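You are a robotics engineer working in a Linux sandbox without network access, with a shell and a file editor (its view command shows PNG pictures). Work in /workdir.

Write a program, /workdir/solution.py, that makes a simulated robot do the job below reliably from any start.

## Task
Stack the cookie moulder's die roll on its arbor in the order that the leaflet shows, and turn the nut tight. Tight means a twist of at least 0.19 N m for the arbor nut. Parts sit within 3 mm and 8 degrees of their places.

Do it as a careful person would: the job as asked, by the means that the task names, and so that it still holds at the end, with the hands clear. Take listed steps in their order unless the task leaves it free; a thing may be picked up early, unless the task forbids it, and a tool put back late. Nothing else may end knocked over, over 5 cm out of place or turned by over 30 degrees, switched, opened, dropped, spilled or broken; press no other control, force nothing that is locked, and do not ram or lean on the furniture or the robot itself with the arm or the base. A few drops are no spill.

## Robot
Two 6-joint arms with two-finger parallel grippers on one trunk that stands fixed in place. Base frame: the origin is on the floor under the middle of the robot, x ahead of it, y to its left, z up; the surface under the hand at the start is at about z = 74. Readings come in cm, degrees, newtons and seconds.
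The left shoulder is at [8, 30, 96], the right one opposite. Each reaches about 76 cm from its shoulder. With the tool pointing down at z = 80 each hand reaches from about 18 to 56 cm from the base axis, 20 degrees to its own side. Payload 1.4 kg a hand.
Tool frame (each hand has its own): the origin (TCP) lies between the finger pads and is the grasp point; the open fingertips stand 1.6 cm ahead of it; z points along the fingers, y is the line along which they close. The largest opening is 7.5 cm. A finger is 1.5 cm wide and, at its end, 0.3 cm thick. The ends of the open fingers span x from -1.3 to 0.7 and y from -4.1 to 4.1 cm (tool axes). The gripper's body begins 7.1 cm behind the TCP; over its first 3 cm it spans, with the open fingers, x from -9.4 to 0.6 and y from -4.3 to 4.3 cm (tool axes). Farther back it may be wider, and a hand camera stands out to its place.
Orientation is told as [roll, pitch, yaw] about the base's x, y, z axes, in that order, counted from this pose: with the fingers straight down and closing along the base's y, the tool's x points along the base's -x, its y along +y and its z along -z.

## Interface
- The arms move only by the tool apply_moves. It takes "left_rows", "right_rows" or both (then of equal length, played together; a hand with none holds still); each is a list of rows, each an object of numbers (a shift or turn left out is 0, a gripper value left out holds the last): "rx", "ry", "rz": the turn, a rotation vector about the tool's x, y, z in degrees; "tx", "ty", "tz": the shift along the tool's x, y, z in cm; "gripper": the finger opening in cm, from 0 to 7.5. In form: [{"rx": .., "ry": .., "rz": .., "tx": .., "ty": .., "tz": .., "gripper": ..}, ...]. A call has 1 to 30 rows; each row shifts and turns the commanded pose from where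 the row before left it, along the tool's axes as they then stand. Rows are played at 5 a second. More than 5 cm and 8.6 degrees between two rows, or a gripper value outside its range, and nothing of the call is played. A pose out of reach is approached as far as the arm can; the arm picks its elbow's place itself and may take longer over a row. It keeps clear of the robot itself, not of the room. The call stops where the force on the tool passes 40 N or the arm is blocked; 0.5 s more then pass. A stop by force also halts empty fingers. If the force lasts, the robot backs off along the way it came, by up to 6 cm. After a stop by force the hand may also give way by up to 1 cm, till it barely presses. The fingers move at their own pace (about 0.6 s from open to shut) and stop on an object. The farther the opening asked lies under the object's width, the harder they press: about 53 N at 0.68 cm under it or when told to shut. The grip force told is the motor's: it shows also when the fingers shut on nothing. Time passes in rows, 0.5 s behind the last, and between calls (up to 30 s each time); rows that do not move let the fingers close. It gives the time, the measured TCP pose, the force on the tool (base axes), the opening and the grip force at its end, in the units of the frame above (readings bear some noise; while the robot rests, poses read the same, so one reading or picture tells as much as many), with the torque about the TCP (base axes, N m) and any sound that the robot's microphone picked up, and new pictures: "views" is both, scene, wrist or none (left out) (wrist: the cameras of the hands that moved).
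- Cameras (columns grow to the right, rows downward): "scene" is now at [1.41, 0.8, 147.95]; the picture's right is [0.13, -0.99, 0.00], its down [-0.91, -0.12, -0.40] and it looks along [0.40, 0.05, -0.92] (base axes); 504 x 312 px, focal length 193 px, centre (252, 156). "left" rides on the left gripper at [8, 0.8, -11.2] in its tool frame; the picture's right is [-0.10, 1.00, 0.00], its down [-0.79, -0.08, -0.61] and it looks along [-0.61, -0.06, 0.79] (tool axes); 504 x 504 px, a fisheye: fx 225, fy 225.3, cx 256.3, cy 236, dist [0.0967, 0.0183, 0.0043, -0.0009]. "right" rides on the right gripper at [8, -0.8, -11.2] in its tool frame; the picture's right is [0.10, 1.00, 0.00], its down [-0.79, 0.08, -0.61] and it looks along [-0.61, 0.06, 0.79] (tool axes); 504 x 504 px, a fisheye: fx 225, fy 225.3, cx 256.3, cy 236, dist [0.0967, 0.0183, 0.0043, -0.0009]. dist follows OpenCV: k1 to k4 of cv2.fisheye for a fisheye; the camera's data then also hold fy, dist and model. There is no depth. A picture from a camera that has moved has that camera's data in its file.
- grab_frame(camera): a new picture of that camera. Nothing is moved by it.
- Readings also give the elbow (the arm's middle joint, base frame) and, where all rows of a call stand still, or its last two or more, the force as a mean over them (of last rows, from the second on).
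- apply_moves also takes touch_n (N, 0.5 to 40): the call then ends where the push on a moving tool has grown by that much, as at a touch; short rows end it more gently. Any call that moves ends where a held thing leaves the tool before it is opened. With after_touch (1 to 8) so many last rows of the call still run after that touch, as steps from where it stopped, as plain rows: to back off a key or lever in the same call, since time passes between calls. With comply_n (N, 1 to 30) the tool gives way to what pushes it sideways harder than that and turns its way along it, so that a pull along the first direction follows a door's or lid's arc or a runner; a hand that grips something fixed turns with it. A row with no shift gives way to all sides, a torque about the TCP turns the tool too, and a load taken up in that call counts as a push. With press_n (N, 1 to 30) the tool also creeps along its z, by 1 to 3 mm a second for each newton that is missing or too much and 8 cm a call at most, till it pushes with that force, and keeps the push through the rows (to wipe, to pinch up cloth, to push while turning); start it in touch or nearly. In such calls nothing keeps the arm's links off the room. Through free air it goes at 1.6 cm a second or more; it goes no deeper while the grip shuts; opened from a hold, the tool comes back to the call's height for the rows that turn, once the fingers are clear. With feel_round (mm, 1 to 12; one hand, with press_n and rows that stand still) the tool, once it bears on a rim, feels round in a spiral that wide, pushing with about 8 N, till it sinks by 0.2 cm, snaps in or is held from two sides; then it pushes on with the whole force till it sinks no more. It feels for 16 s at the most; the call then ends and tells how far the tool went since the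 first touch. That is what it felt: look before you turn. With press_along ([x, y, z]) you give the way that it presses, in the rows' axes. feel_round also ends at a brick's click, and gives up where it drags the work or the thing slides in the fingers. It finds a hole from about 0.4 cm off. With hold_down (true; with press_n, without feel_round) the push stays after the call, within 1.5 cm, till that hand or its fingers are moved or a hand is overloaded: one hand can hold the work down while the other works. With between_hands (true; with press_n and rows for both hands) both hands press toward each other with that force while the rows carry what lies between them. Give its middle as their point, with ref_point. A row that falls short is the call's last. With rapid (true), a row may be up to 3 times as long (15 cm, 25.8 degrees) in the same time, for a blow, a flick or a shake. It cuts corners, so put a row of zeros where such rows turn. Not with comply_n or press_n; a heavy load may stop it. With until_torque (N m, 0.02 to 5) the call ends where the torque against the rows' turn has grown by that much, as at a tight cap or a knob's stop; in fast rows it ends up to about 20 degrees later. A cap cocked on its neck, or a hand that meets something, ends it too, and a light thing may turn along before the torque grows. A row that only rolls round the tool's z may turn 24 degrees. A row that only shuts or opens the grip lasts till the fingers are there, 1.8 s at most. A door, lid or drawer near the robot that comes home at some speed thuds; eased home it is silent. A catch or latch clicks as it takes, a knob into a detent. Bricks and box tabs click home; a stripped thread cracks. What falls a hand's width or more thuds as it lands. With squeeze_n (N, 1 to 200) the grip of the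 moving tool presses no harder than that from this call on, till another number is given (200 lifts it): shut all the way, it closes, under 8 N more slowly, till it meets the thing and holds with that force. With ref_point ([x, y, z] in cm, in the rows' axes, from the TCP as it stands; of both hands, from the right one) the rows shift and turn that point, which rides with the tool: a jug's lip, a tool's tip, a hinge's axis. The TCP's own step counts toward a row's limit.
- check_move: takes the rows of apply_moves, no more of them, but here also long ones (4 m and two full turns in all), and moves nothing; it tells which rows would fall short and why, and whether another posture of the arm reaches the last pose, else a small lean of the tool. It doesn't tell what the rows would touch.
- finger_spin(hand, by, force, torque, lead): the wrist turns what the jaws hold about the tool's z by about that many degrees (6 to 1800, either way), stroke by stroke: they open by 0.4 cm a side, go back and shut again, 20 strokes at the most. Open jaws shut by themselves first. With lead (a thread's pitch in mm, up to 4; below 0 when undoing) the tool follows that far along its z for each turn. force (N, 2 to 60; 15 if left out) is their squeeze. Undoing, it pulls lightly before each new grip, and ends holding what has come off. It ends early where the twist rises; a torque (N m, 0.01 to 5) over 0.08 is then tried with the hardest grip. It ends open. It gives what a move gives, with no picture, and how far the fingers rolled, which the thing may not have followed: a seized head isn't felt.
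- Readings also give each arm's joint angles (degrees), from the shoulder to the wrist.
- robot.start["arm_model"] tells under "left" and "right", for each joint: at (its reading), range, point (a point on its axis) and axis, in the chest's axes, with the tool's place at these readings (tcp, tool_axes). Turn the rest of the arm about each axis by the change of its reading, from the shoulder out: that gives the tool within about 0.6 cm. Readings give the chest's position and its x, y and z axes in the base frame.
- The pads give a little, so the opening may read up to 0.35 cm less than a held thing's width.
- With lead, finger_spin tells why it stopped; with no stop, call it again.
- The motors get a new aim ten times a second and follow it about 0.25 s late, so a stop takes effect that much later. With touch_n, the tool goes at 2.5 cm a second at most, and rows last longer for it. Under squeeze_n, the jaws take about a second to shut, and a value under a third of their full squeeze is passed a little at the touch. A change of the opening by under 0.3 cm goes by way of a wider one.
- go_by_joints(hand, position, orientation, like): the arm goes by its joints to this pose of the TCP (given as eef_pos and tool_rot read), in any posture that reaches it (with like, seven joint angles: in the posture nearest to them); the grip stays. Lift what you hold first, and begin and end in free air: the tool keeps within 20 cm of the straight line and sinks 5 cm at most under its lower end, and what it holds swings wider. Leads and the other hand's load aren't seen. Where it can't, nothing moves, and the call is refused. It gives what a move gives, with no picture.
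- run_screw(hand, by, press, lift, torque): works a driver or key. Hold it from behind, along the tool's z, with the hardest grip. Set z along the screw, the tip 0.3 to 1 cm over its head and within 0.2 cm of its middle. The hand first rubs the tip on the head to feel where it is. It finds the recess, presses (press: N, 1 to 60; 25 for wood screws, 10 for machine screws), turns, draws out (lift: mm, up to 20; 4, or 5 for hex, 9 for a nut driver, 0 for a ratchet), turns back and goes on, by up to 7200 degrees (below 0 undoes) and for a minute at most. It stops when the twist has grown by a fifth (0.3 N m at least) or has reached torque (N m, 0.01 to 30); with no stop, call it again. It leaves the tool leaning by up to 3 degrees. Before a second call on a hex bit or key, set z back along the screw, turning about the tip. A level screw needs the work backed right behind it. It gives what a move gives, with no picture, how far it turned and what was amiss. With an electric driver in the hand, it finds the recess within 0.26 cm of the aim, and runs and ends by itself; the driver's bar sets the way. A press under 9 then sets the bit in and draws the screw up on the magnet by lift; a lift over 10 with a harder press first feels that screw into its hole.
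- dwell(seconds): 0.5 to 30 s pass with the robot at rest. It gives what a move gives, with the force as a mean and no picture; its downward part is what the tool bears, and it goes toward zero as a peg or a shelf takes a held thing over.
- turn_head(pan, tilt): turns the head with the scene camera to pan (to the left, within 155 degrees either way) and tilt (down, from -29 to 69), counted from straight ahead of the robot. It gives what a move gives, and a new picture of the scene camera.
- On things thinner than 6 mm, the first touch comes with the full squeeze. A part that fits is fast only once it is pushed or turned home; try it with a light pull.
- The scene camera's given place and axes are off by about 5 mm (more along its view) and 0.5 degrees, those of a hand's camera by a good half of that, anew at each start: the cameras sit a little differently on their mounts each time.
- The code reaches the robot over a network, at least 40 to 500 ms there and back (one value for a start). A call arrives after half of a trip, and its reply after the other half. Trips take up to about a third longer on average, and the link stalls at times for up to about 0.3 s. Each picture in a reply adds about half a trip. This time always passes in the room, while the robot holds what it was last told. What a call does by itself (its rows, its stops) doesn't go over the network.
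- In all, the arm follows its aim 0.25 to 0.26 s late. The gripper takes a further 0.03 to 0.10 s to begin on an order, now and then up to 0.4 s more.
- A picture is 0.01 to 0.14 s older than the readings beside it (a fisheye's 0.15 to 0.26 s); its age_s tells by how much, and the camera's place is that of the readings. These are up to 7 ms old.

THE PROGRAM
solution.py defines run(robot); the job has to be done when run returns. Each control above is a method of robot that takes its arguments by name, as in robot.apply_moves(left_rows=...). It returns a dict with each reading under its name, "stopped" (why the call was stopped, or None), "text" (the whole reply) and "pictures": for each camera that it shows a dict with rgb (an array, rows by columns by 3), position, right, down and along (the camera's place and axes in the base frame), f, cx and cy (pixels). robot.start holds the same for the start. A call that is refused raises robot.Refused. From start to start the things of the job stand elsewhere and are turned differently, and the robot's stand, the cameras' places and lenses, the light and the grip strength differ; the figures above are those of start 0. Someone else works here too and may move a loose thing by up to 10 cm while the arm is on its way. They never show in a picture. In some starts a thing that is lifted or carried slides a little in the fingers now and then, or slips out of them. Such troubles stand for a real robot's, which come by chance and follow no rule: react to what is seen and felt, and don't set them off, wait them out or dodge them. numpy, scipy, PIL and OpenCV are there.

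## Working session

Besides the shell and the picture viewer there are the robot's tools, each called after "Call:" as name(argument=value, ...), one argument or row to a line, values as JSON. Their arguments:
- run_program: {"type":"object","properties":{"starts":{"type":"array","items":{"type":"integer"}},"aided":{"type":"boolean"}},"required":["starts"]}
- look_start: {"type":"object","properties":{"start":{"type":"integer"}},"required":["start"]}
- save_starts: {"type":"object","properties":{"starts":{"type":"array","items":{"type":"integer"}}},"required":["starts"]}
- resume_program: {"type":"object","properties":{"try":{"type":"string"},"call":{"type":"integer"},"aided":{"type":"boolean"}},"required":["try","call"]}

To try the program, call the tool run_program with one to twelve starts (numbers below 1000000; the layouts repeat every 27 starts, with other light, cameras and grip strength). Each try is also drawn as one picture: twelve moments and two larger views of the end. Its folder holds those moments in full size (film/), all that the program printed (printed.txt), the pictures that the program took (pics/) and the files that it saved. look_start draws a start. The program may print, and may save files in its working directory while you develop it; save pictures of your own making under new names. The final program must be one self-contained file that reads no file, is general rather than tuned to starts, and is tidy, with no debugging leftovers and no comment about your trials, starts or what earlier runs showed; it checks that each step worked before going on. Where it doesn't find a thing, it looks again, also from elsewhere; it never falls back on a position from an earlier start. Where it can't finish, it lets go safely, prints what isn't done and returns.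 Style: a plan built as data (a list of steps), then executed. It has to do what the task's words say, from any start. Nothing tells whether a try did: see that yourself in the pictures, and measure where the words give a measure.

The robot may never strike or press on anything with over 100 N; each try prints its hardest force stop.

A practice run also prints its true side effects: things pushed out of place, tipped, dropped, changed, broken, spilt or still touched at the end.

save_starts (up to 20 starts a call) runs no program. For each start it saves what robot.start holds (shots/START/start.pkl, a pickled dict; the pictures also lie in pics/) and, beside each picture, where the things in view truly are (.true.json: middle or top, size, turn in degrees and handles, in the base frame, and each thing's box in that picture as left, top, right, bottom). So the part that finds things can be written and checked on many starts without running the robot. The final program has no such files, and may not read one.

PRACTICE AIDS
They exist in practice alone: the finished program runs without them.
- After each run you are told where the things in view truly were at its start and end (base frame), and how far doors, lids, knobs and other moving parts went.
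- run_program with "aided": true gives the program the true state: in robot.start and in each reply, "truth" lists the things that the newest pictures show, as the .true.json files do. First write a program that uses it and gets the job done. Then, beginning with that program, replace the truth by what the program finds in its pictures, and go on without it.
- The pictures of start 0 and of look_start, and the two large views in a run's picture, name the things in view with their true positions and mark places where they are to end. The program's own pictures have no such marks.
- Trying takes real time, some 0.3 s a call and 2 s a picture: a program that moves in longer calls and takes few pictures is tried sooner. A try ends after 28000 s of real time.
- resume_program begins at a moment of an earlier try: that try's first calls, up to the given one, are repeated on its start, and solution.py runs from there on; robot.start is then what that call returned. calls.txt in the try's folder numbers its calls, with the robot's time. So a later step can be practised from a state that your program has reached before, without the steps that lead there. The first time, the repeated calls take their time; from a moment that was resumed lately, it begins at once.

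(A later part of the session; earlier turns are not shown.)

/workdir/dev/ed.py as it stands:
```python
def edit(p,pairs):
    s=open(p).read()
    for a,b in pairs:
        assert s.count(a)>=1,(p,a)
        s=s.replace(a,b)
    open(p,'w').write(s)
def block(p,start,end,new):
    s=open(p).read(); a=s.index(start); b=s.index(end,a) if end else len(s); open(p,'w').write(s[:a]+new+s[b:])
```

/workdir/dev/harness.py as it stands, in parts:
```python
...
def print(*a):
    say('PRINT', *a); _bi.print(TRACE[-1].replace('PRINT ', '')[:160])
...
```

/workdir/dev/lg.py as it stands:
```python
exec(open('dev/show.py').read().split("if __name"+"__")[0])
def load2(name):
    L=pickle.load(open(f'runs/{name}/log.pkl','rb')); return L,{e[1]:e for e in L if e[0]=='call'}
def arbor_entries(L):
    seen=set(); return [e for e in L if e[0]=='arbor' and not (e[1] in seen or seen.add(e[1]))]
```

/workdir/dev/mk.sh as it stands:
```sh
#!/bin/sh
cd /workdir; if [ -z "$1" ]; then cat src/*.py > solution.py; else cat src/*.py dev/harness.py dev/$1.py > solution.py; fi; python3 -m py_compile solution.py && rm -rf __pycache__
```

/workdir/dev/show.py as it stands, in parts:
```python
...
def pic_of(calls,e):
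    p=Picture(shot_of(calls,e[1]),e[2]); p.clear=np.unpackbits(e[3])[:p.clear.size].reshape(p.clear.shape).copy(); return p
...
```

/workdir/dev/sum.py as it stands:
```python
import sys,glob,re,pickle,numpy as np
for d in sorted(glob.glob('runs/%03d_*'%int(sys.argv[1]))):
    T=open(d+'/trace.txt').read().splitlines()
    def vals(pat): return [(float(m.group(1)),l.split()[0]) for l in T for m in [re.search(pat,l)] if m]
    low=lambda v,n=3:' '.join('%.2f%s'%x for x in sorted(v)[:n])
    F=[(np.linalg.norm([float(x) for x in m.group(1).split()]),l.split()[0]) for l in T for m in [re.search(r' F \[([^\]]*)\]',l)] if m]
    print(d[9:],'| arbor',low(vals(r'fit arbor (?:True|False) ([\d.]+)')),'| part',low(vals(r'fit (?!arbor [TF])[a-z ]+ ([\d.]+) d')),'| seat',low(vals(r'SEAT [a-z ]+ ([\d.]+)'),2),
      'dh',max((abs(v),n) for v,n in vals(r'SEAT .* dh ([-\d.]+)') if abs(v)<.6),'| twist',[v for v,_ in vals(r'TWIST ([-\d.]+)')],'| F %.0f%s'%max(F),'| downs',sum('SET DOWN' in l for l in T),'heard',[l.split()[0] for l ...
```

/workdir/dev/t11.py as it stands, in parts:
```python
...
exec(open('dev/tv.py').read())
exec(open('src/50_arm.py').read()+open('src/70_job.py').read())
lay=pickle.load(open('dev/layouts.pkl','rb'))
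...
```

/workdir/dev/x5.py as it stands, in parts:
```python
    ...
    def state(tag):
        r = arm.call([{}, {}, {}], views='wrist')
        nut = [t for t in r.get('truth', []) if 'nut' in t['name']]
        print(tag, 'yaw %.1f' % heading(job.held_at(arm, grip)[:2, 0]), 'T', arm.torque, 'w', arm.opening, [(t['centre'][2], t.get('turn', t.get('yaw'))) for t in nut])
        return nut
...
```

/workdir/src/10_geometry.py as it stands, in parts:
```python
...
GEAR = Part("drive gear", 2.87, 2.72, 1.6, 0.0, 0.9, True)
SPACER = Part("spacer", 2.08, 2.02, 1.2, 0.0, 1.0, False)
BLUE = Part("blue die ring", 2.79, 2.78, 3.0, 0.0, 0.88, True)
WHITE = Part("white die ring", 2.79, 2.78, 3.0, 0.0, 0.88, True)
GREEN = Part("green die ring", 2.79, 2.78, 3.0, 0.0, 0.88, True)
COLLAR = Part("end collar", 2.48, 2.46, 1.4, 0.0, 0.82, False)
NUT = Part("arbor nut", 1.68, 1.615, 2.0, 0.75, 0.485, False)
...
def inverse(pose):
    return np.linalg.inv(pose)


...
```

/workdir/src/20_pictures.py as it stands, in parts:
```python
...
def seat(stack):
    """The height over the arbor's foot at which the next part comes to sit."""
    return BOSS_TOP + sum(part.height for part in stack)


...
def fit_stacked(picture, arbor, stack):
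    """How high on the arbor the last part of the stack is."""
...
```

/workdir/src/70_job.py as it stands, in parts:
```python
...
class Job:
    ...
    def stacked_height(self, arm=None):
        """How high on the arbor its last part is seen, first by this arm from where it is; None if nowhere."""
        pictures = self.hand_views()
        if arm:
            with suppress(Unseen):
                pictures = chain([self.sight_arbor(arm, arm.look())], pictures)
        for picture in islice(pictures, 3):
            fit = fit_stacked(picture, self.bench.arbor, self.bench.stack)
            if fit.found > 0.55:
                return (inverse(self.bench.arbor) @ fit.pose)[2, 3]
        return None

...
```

```bash
cd /workdir; cat > dev/t40.py <<'EOF'
exec(open('dev/lg.py').read())
import os
from multiprocessing import Pool
ORDER=[GEAR,SPACER,BLUE,SPACER,WHITE,SPACER,GREEN,COLLAR,NUT]
def one(name):
    L,calls=load2(name); state=[e for e in L if e[0]=='state'][-1][3]; out=[]; stack=None
    for e in L:
        if e[0]=='arbor': stack=[PARTS[k] for k in e[4]]
        if e[0]!='part' or not np.allclose(e[5],state['arbor']): continue
        if name.endswith('292') and stack[-1] is NUT: continue
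        p=pic_of(calls,e); f=fit_stacked(p,e[5],stack); h=lambda f,st:(inverse(e[5])@f.pose)[2,3]-seat(st[:-1])
        out.append((name[-9:],e[1],stack[-1].name,True,f.found,h(f,stack)))
        if len(stack)<9:
            st=ORDER[:len(stack)+1]; f=fit_stacked(p,e[5],st); out.append((name[-9:],e[1],st[-1].name,False,f.found,h(f,st)))
    return out
if __name__=='__main__':
    cv2.setNumThreads(1)
    with Pool(2) as P: R=sum(P.map(one,[n for n in sorted(os.listdir('runs')) if n[:3] in (sys.argv[1:] or ('014','016','019'))]),[])
    for k in PARTS:
        print(k,'present',sorted((round(float(r[4]),2),r[0][-3:],r[1]) for r in R if r[2]==k and r[3])[:3],'absent',sorted(((round(float(r[4]),2),round(float(r[5]),1)) for r in R if r[2]==k and not r[3]),reverse=True)[:4])
EOF
python3 dev/t40.py
```

```text
drive gear present [(0.62, '121', 35), (0.8, '125', 34), (0.82, '277', 46)] absent []
spacer present [(0.64, '280', 189), (0.65, 'rt5', 150), (0.69, '272', 181)] absent [(0.57, 15.7), (0.49, 1.0), (0.48, 7.3), (0.47, 15.3)]
blue die ring present [(0.88, '109', 102), (0.89, '292', 95), (0.9, '284', 169)] absent [(0.5, -1.1), (0.47, 14.5), (0.45, -0.9), (0.42, 14.7)]
white die ring present [(0.89, '119', 155), (0.89, '128', 160), (0.9, 'rt6', 198)] absent [(0.46, 7.2), (0.44, 8.9), (0.43, 9.1), (0.42, 9.2)]
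green die ring present [(0.78, '288', 207), (0.81, 'rt5', 238), (0.82, '277', 208)] absent [(0.43, 6.3), (0.42, 6.3), (0.41, 6.1), (0.4, 6.0)]
end collar present [(0.7, '134', 226), (0.76, '112', 261), (0.78, '109', 238)] absent [(0.45, 3.1), (0.38, 2.1), (0.34, 3.4), (0.32, 3.3)]
arbor nut present [(0.68, '277', 350), (0.73, '288', 304), (0.76, '278', 268)] absent [(0.49, 1.6), (0.46, 1.8), (0.46, 1.7), (0.42, 1.4)]
```

```bash
cd /workdir; python3 - <<'EOF'
exec(open('dev/ed.py').read())
edit('src/70_job.py',[('''        for picture in islice(pictures, 3):
            fit = fit_stacked(picture, self.bench.arbor, self.bench.stack)
            if fit.found > 0.55:''','''        for picture in islice(pictures, 4):
            fit = fit_stacked(picture, self.bench.arbor, self.bench.stack)
            if fit.found > 0.6:''')])
EOF
dev/mk.sh x0; python3 -c "import solution"
```

```text
(no output)
```

Call:
run_program(
  starts=[304,315,316,319,311,320,322,317],
  aided=true,
)

```text
start 304: the program ran to its end; ended at 703 s after 333 calls; force stops 0; side effects: none; picture: runs/020_start304/film.png
truly, at the start (base frame, cm): drive gear middle [39.2, 12.1, 74.8], turned 98.0 degrees; spacer middle [43.2, -14.6, 74.6], turned -178.0 degrees; blue die ring middle [33.1, -4.6, 75.5], turned 40.0 degrees; spacer middle [35.4, -21.6, 74.6], turned -67.0 degrees; white die ring middle [51.5, 14.6, 75.5], turned 116.0 degrees; spacer middle [55.8, -25.8, 74.6], turned 98.0 degrees; green die ring middle [38.7, 20.9, 75.5], turned -175.0 degrees; end collar middle [46.7, -21.4, 74.7], turned -105.0 degrees; arbor nut middle [27.7, -14.3, 75.0], turned -7.0 degrees; jam cookie middle [38.7, 31.1, 75.8], turned -78.0 degrees; jam cookie middle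 [44.8, 31.1, 75.8], turned -39.0 degrees; striped cookie middle [32.1, 31.1, 75.9], turned 115.0 degrees; cocoa cookie middle [38.6, 38.2, 75.8], turned -169.0 degrees; cocoa cookie middle [45.2, 38.3, 75.8], turned 31.0 degrees; cookie board middle [45.0, 38.2, 74.5], turned -90.0 degrees; cocoa cookie middle [31.9, 38.1, 75.8], turned -147.0 degrees
truly, at the end (base frame, cm): drive gear middle [47.0, -4.0, 77.0], turned 90.0 degrees; spacer middle [47.0, -4.0, 82.6], turned -124.0 degrees; blue die ring middle [47.0, -4.0, 80.5], turned 30.0 degrees; spacer middle [47.0, -4.0, 86.8], turned -99.0 degrees; white die ring middle [47.0, -4.0, 84.7], turned 90.0 degrees; spacer middle [47.0, -4.0, 78.4], turned 140.0 degrees; green die ring middle [47.0, -4.0, 88.9], turned 150.0 degrees; end collar middle [47.0, -4.0, 91.1], turned -83.0 degrees; arbor nut middle [47.0, -4.0, 92.9], turned -39.0 degrees; cocoa cookie middle [31.9, 45.1, 75.8], turned 87.0 degrees; cocoa cookie middle [31.9, 38.1, 75.8], turned -147.0 degrees; stop pin middle [51.0, 53.2, 84.8], turned 180.0 degrees; jam cookie middle [38.5, 45.2, 75.8], turned 31.0 degrees; cocoa cookie middle [38.6, 38.2, 75.8], turned -169.0 degrees; striped cookie middle [32.1, 31.1, 75.9], turned 115.0 degrees; jam cookie middle [38.7, 31.1, 75.8], turned -78.0 degrees
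#98 180s put on the part of panel 5: the spacer is not where it was
#333 702s The die roll is stacked and its nut is tight.

start 315: the program ran to its end; ended at 630 s after 301 calls; force stops 0; side effects: none; picture: runs/020_start315/film.png
truly, at the start (base frame, cm): drive gear middle [50.4, 21.4, 74.8], turned 135.0 degrees; spacer middle [33.5, -14.5, 74.6], turned 153.0 degrees; blue die ring middle [47.7, 10.1, 75.5], turned -7.0 degrees; spacer middle [54.6, -12.8, 74.6], turned 46.0 degrees; white die ring middle [45.4, -14.2, 75.5], turned -103.0 degrees; spacer middle [56.3, 4.9, 74.6], turned -59.0 degrees; green die ring middle [34.7, -0.2, 75.5], turned 91.0 degrees; end collar middle [41.3, -23.3, 74.7], turned -172.0 degrees; arbor nut middle [37.6, -8.2, 75.0], turned -10.0 degrees; jam cookie middle [38.7, 31.1, 75.8], turned -78.0 degrees; jam cookie middle [44.8, 31.1, 75.8], turned -39.0 degrees; striped cookie middle [32.1, 31.1, 75.9], turned 115.0 degrees; cocoa cookie middle [38.6, 38.2, 75.8], turned -169.0 degrees; cocoa cookie middle [45.2, 38.3, 75.8], turned 31.0 degrees; cookie board middle [45.0, 38.2, 74.5], turned -90.0 degrees; striped cookie middle [51.4, 31.2, 75.9], turned 71.0 degrees
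truly, at the end (base frame, cm): drive gear middle [47.0, -4.0, 77.0], turned 90.0 degrees; spacer middle [47.0, -4.0, 82.6], turned 143.0 degrees; blue die ring middle [47.0, -4.0, 80.5], turned -31.0 degrees; spacer middle [47.0, -4.0, 86.8], turned 54.0 degrees; white die ring middle [47.0, -4.0, 84.7], turned -150.0 degrees; green die ring middle [47.0, -4.0, 88.9], turned 28.0 degrees; end collar middle [47.0, -4.0, 91.1], turned -153.0 degrees; arbor nut middle [47.0, -4.0, 92.9], turned -16.0 degrees; cocoa cookie middle [31.9, 45.1, 75.8], turned 87.0 degrees; cocoa cookie middle [31.9, 38.1, 75.8], turned -147.0 degrees; stop pin middle [51.0, 53.2, 84.8], turned 180.0 degrees; jam cookie middle [38.5, 45.2, 75.8], turned 31.0 degrees; cocoa cookie middle [38.6, 38.2, 75.8], turned -169.0 degrees; striped cookie middle [32.1, 31.1, 75.9], turned 115.0 degrees; jam cookie middle [38.7, 31.1, 75.8], turned -78.0 degrees; jam cookie middle [45.2, 45.4, 75.8], turned -73.0 degrees
#61 108s put on the part of panel 3: the left arm was stopped: stopped in row 4 (left hand): the held thing left the tool; the commanded pose is now the measure
#301 630s The die roll is stacked and its nut is tight.

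start 316: the program ran to its end; ended at 590 s after 302 calls; force stops 0; side effects: none; picture: runs/020_start316/film.png
truly, at the start (base frame, cm): drive gear middle [30.7, 16.1, 74.8], turned 20.0 degrees; spacer middle [39.9, -9.7, 74.6], turned 149.0 degrees; blue die ring middle [31.7, 1.3, 75.5], turned -59.0 degrees; spacer middle [42.2, 5.2, 74.6], turned 92.0 degrees; white die ring middle [39.7, 21.3, 75.5], turned -158.0 degrees; spacer middle [43.7, -19.5, 74.6], turned -127.0 degrees; green die ring middle [50.4, 10.9, 75.5], turned -68.0 degrees; end collar middle [31.4, -22.8, 74.7], turned 120.0 degrees; arbor nut middle [50.8, -24.0, 75.0], turned 139.0 degrees; jam cookie middle [38.7, 31.1, 75.8], turned -78.0 degrees; jam cookie middle [44.8, 31.1, 75.8], turned -39.0 degrees; striped cookie middle [32.1, 31.1, 75.9], turned 115.0 degrees; cocoa cookie middle [38.6, 38.2, 75.8], turned -169.0 degrees; cocoa cookie middle [45.2, 38.3, 75.8], turned 31.0 degrees; cookie board middle [45.0, 38.2, 74.5], turned -90.0 degrees; cocoa cookie middle [31.9, 38.1, 75.8], turned -147.0 degrees
truly, at the end (base frame, cm): drive gear middle [47.0, -4.0, 77.0], turned -30.0 degrees; spacer middle [47.0, -4.0, 82.6], turned 154.0 degrees; blue die ring middle [47.0, -4.0, 80.5], turned -91.0 degrees; spacer middle [47.0, -4.0, 86.8], turned 82.0 degrees; white die ring middle [47.0, -4.0, 84.7], turned 151.0 degrees; spacer middle [47.1, -4.0, 78.4], turned -107.0 degrees; green die ring middle [47.0, -4.0, 88.9], turned -88.0 degrees; end collar middle [46.9, -4.0, 91.1], turned 96.0 degrees; arbor nut middle [47.0, -4.0, 92.9], turned 164.0 degrees; cocoa cookie middle [31.9, 45.1, 75.8], turned 87.0 degrees; cocoa cookie middle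 [31.9, 38.1, 75.8], turned -147.0 degrees; stop pin middle [51.0, 53.2, 84.8], turned 180.0 degrees; jam cookie middle [38.5, 45.2, 75.8], turned 31.0 degrees; cocoa cookie middle [38.6, 38.2, 75.8], turned -169.0 degrees; striped cookie middle [32.1, 31.1, 75.9], turned 115.0 degrees; jam cookie middle [38.7, 31.1, 75.8], turned -78.0 degrees
#302 590s The die roll is stacked and its nut is tight.

start 319: the program ran to its end; ended at 656 s after 311 calls; force stops 0; side effects: none; picture: runs/020_start319/film.png
truly, at the start (base frame, cm): drive gear middle [34.4, 16.3, 74.8], turned 90.0 degrees; spacer middle [34.8, 2.3, 74.6], turned -11.0 degrees; blue die ring middle [53.0, 14.4, 75.5], turned -135.0 degrees; spacer middle [38.7, -10.0, 74.6], turned -13.0 degrees; white die ring middle [51.9, -13.0, 75.5], turned -143.0 degrees; spacer middle [52.9, -23.4, 74.6], turned -125.0 degrees; green die ring middle [42.5, 13.7, 75.5], turned 115.0 degrees; end collar middle [30.3, -22.2, 74.7], turned 37.0 degrees; arbor nut middle [41.5, 5.0, 75.0], turned -47.0 degrees; jam cookie middle [38.7, 31.1, 75.8], turned -78.0 degrees; jam cookie middle [44.8, 31.1, 75.8], turned -39.0 degrees; striped cookie middle [32.1, 31.1, 75.9], turned 115.0 degrees; cocoa cookie middle [38.6, 38.2, 75.8], turned -169.0 degrees; cocoa cookie middle [45.2, 38.3, 75.8], turned 31.0 degrees; cookie board middle [45.0, 38.2, 74.5], turned -90.0 degrees; cocoa cookie middle [31.9, 38.1, 75.8], turned -147.0 degrees
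truly, at the end (base frame, cm): drive gear middle [47.0, -4.0, 77.0], turned 90.0 degrees; blue die ring middle [47.0, -4.0, 80.5], turned -150.0 degrees; spacer middle [47.0, -4.0, 86.8], turned -13.0 degrees; white die ring middle [47.0, -4.0, 84.7], turned 149.0 degrees; spacer middle [47.0, -4.0, 82.6], turned -100.0 degrees; green die ring middle [47.0, -4.0, 88.9], turned 90.0 degrees; end collar middle [47.0, -4.0, 91.1], turned 12.0 degrees; arbor nut middle [47.0, -4.0, 92.9], turned -63.0 degrees; cocoa cookie middle [31.9, 45.1, 75.8], turned 87.0 degrees; cocoa cookie middle [31.9, 38.1, 75.8], turned -147.0 degrees; stop pin middle [51.0, 53.2, 84.8], turned 180.0 degrees; jam cookie middle [38.5, 45.2, 75.8], turned 31.0 degrees; cocoa cookie middle [38.6, 38.2, 75.8], turned -169.0 degrees; striped cookie middle [32.1, 31.1, 75.9], turned 115.0 degrees; jam cookie middle [38.7, 31.1, 75.8], turned -78.0 degrees; jam cookie middle [45.2, 45.4, 75.8], turned -73.0 degrees
#311 656s The die roll is stacked and its nut is tight.

start 311: the program ran to its end; ended at 797 s after 364 calls; force stops 0; side effects: none; picture: runs/020_start311/film.png
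truly, at the start (base frame, cm): drive gear middle [55.3, -5.2, 74.8], turned 174.0 degrees; spacer middle [46.5, -10.0, 74.6], turned -113.0 degrees; blue die ring middle [47.3, 22.2, 75.5], turned 169.0 degrees; spacer middle [33.4, -9.9, 74.6], turned -37.0 degrees; white die ring middle [42.3, 13.7, 75.5], turned -72.0 degrees; spacer middle [33.0, -0.1, 74.6], turned -42.0 degrees; green die ring middle [57.4, 18.0, 75.5], turned -30.0 degrees; end collar middle [42.9, 1.8, 74.7], turned -110.0 degrees; arbor nut middle [38.7, 23.7, 75.0], turned 75.0 degrees; striped cookie middle [37.1, 41.1, 75.9], turned 115.0 degrees; jam cookie middle [43.7, 41.1, 75.8], turned -78.0 degrees; jam cookie middle [49.8, 41.1, 75.8], turned -39.0 degrees; cocoa cookie middle [36.9, 48.1, 75.8], turned -147.0 degrees; cocoa cookie middle [43.6, 48.2, 75.8], turned -169.0 degrees; striped cookie middle [56.4, 41.2, 75.9], turned 71.0 degrees; cocoa cookie middle [50.2, 48.3, 75.8], turned 31.0 degrees
truly, at the end (base frame, cm): drive gear middle [52.0, 6.0, 77.0], turned 150.0 degrees; spacer middle [52.0, 6.0, 86.8], turned -107.0 degrees; blue die ring middle [52.0, 6.0, 80.5], turned 91.0 degrees; white die ring middle [52.0, 6.0, 84.7], turned -90.0 degrees; spacer middle [51.9, 6.0, 82.6], turned -17.0 degrees; green die ring middle [52.0, 6.0, 88.9], turned -31.0 degrees; end collar middle [52.0, 6.0, 91.1], turned -135.0 degrees; arbor nut middle [52.0, 6.0, 92.9], turned 55.0 degrees; cocoa cookie middle [36.9, 48.1, 75.8], turned -147.0 degrees; striped cookie middle [37.1, 41.1, 75.9], turned 115.0 degrees; cocoa cookie middle [36.9, 55.1, 75.8], turned 87.0 degrees; cocoa cookie middle [43.6, 48.2, 75.8], turned -169.0 degrees; jam cookie middle [43.7, 41.1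, 75.8], turned -78.0 degrees; jam cookie middle [43.5, 55.2, 75.8], turned 31.0 degrees; jam cookie middle [49.8, 41.1, 75.8], turned -39.0 degrees; cocoa cookie middle [50.2, 48.3, 75.8], turned 31.0 degrees
#24 56s put on the part of panel 2: a pose is out of the left arm's reach
#196 369s put on the part of panel 7: the left arm was stopped: stopped in row 7 (left hand): the held thing left the tool; the commanded pose is now the measur
#364 796s The die roll is stacked and its nut is tight.

start 320: the program ran to its end; ended at 653 s after 311 calls; force stops 0; side effects: none; picture: runs/020_start320/film.png
truly, at the start (base frame, cm): drive gear middle [28.9, 7.0, 74.8], turned -5.0 degrees; spacer middle [32.0, -18.9, 74.6], turned -122.0 degrees; blue die ring middle [50.7, 16.5, 75.5], turned -150.0 degrees; spacer middle [53.7, -13.7, 74.6], turned -7.0 degrees; white die ring middle [56.2, 5.6, 75.5], turned -17.0 degrees; spacer middle [40.1, 10.8, 74.6], turned -113.0 degrees; green die ring middle [34.8, 21.9, 75.5], turned 175.0 degrees; end collar middle [34.8, -5.2, 74.7], turned 0.0 degrees; arbor nut middle [46.0, -18.0, 75.0], turned -117.0 degrees; jam cookie middle [38.7, 31.1, 75.8], turned -78.0 degrees; jam cookie middle [44.8, 31.1, 75.8], turned -39.0 degrees; striped cookie middle [32.1, 31.1, 75.9], turned 115.0 degrees; cocoa cookie middle [38.6, 38.2, 75.8], turned -169.0 degrees; cocoa cookie middle [45.2, 38.3, 75.8], turned 31.0 degrees; striped cookie middle [51.4, 31.2, 75.9], turned 71.0 degrees; cocoa cookie middle [31.9, 38.1, 75.8], turned -147.0 degrees
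truly, at the end (base frame, cm): drive gear middle [47.0, -4.0, 77.0], turned -30.0 degrees; spacer middle [47.0, -4.0, 82.6], turned -103.0 degrees; blue die ring middle [47.0, -4.0, 80.5], turned 150.0 degrees; spacer middle [47.0, -4.0, 86.8], turned 3.0 degrees; white die ring middle [47.0, -4.0, 84.7], turned -30.0 degrees; spacer middle [47.0, -4.0, 78.4], turned -133.0 degrees; green die ring middle [47.0, -4.0, 88.9], turned 153.0 degrees; end collar middle [47.1, -4.0, 91.1], turned 0.0 degrees; arbor nut middle [47.0, -4.0, 92.9], turned -105.0 degrees; cocoa cookie middle [31.9, 45.1, 75.8], turned 87.0 degrees; cocoa cookie middle [31.9, 38.1, 75.8], turned -147.0 degrees; stop pin middle [51.0, 53.2, 84.8], turned 180.0 degrees; jam cookie middle [38.5, 45.2, 75.8], turned 31.0 degrees; cocoa cookie middle [38.6, 38.2, 75.8], turned -169.0 degrees; striped cookie middle [32.1, 31.1, 75.9], turned 115.0 degrees; jam cookie middle [38.7, 31.1, 75.8], turned -78.0 degrees
#311 653s The die roll is stacked and its nut is tight.

start 322: the program ran to its end; ended at 625 s after 299 calls; force stops 0; side effects: none; picture: runs/020_start322/film.png
truly, at the start (base frame, cm): drive gear middle [44.2, 10.9, 74.8], turned -101.0 degrees; spacer middle [38.0, -10.3, 74.6], turned -140.0 degrees; blue die ring middle [49.4, 21.0, 75.5], turned 39.0 degrees; spacer middle [56.9, -5.2, 74.6], turned -150.0 degrees; white die ring middle [48.0, -20.1, 75.5], turned -180.0 degrees; spacer middle [29.3, -9.2, 74.6], turned 172.0 degrees; green die ring middle [35.7, 2.7, 75.5], turned 71.0 degrees; end collar middle [33.5, -19.8, 74.7], turned -8.0 degrees; arbor nut middle [45.7, -12.4, 75.0], turned 80.0 degrees; jam cookie middle [38.7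, 36.1, 75.8], turned -78.0 degrees; jam cookie middle [44.8, 36.1, 75.8], turned -39.0 degrees; striped cookie middle [32.1, 36.1, 75.9], turned 115.0 degrees; striped cookie middle [51.4, 36.2, 75.9], turned 71.0 degrees; cocoa cookie middle [38.6, 43.2, 75.8], turned -169.0 degrees; cocoa cookie middle [45.2, 43.3, 75.8], turned 31.0 degrees; cocoa cookie middle [31.9, 43.1, 75.8], turned -147.0 degrees
truly, at the end (base frame, cm): drive gear middle [47.0, 1.0, 77.0], turned -90.0 degrees; spacer middle [47.0, 1.1, 82.6], turned -125.0 degrees; blue die ring middle [47.0, 1.0, 80.5], turned 31.0 degrees; spacer middle [47.0, 1.0, 86.8], turned -159.0 degrees; white die ring middle [47.0, 1.0, 84.7], turned 148.0 degrees; green die ring middle [47.0, 1.0, 88.9], turned 92.0 degrees; end collar middle [46.9, 1.0, 91.1], turned -20.0 degrees; arbor nut middle [47.0, 1.0, 92.9], turned 87.0 degrees; cocoa cookie middle [31.9, 43.1, 75.8], turned -147.0 degrees; cocoa cookie middle [31.9, 50.1, 75.8], turned 87.0 degrees; striped cookie middle [32.1, 36.1, 75.9], turned 115.0 degrees; cocoa cookie middle [38.6, 43.2, 75.8], turned -169.0 degrees; jam cookie middle [38.5, 50.2, 75.8], turned 31.0 degrees; stop pin middle [51.0, 58.2, 84.8], turned 180.0 degrees; jam cookie middle [38.7, 36.1, 75.8], turned -78.0 degrees; cocoa cookie middle [45.2, 43.3, 75.8], turned 31.0 degrees
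#299 625s The die roll is stacked and its nut is tight.

start 317: the program ran to its end; ended at 622 s after 286 calls; force stops 0; side effects: none; picture: runs/020_start317/film.png
truly, at the start (base frame, cm): drive gear middle [41.7, -21.8, 74.8], turned -64.0 degrees; spacer middle [32.9, -25.5, 74.6], turned 15.0 degrees; blue die ring middle [67.4, -16.0, 75.5], turned 32.0 degrees; spacer middle [35.0, -36.0, 74.6], turned -123.0 degrees; white die ring middle [54.9, -26.0, 75.5], turned 142.0 degrees; spacer middle [29.1, -32.1, 74.6], turned -117.0 degrees; green die ring middle [59.2, -8.4, 75.5], turned 87.0 degrees; end collar middle [44.8, -11.7, 74.7], turned -144.0 degrees; arbor nut middle [46.3, -38.8, 75.0], turned -117.0 degrees; leaflet middle [59.0, -46.2, 87.3], turned -135.0 degrees; cocoa cookie middle [63.7, 11.4, 75.8], turned 168.0 degrees; striped cookie middle [58.8, 6.4, 75.9], turned 70.0 degrees; cocoa cookie middle [68.6, 16.4, 75.8], turned 42.0 degrees; cocoa cookie middle [68.5, 6.8, 75.8], turned 146.0 degrees; jam cookie middle [63.5, 1.7, 75.8], turned -123.0 degrees; jam cookie middle [73.3, 11.8, 75.8], turned -14.0 degrees
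truly, at the end (base frame, cm): drive gear middle [44.6, -29.0, 77.0], turned -15.0 degrees; spacer middle [44.5, -29.1, 82.6], turned -10.0 degrees; blue die ring middle [44.6, -29.0, 80.5], turned 45.0 degrees; spacer middle [44.6, -28.9, 78.4], turned -105.0 degrees; white die ring middle [44.5, -29.0, 84.7], turned 165.0 degrees; spacer middle [44.5, -29.0, 86.8], turned -57.0 degrees; green die ring middle [44.5, -29.0, 88.9], turned 45.0 degrees; end collar middle [44.6, -29.0, 91.1], turned -164.0 degrees; arbor nut middle [44.5, -29.0, 92.9], turned -117.0 degrees; leaflet middle [59.0, -46.2, 87.3], turned -135.0 degrees
#286 622s The die roll is stacked and its nut is tight.
```

```bash
cd /workdir; ls; python3 dev/sum.py 20 2>&1 | tail -40; awk 'length>120' src/*.py | head; wc -l src/*.py
```

```text
dev
pics
runs
shots
solution.py
src
src_run019
start0
v
start304 | arbor 0.66#156 0.70#243 0.71#194 | part 0.00#98 0.73#42 0.76#105 | seat 0.83#332 0.87#129 dh (0.1, '#332') | twist [0.31, 0.53] | F 13#307 | downs 0 heard []
start311 | arbor 0.57#28 0.63#69 0.67#30 | part 0.73#84 0.76#15 0.77#13 | seat 0.72#228 0.82#158 dh (0.18, '#158') | twist [0.52, 0.54] | F 13#62 | downs 0 heard []
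start315 | arbor 0.61#49 0.69#232 0.69#47 | part 0.57#41 0.66#47 0.67#158 | seat 0.81#36 0.87#177 dh (0.16, '#65') | twist [0.51, 0.6] | F 12#274 | downs 0 heard []
start316 | arbor 0.62#247 0.64#48 0.65#234 | part 0.78#13 0.78#15 0.80#125 | seat 0.85#36 0.86#242 dh (0.1, '#36') | twist [0.47, 0.52] | F 12#254 | downs 0 heard []
start317 | arbor 0.70#237 0.70#285 0.72#112 | part 0.71#48 0.76#98 0.79#205 | seat 0.89#285 0.90#193 dh (0.17, '#167') | twist [0.39, 0.47] | F 12#65 | downs 0 heard []
start319 | arbor 0.67#63 0.68#78 0.70#37 | part 0.71#217 0.75#157 0.77#102 | seat 0.88#310 0.88#37 dh (0.17, '#310') | twist [0.32, 0.6] | F 12#277 | downs 0 heard []
start320 | arbor 0.60#310 0.64#10 0.64#49 | part 0.52#158 0.71#13 0.74#15 | seat 0.73#310 0.77#37 dh (0.11, '#63') | twist [0.56, 0.5] | F 12#265 | downs 0 heard []
start322 | arbor 0.64#116 0.65#194 0.66#236 | part 0.82#204 0.83#20 0.84#126 | seat 0.73#194 0.83#212 dh (0.18, '#298') | twist [0.35, 0.41] | F 11#262 | downs 0 heard []
  122 src/10_geometry.py
  359 src/20_pictures.py
   61 src/30_kinematics.py
  106 src/40_bench.py
  164 src/45_survey.py
  169 src/50_arm.py
  529 src/70_job.py
 1510 total
```

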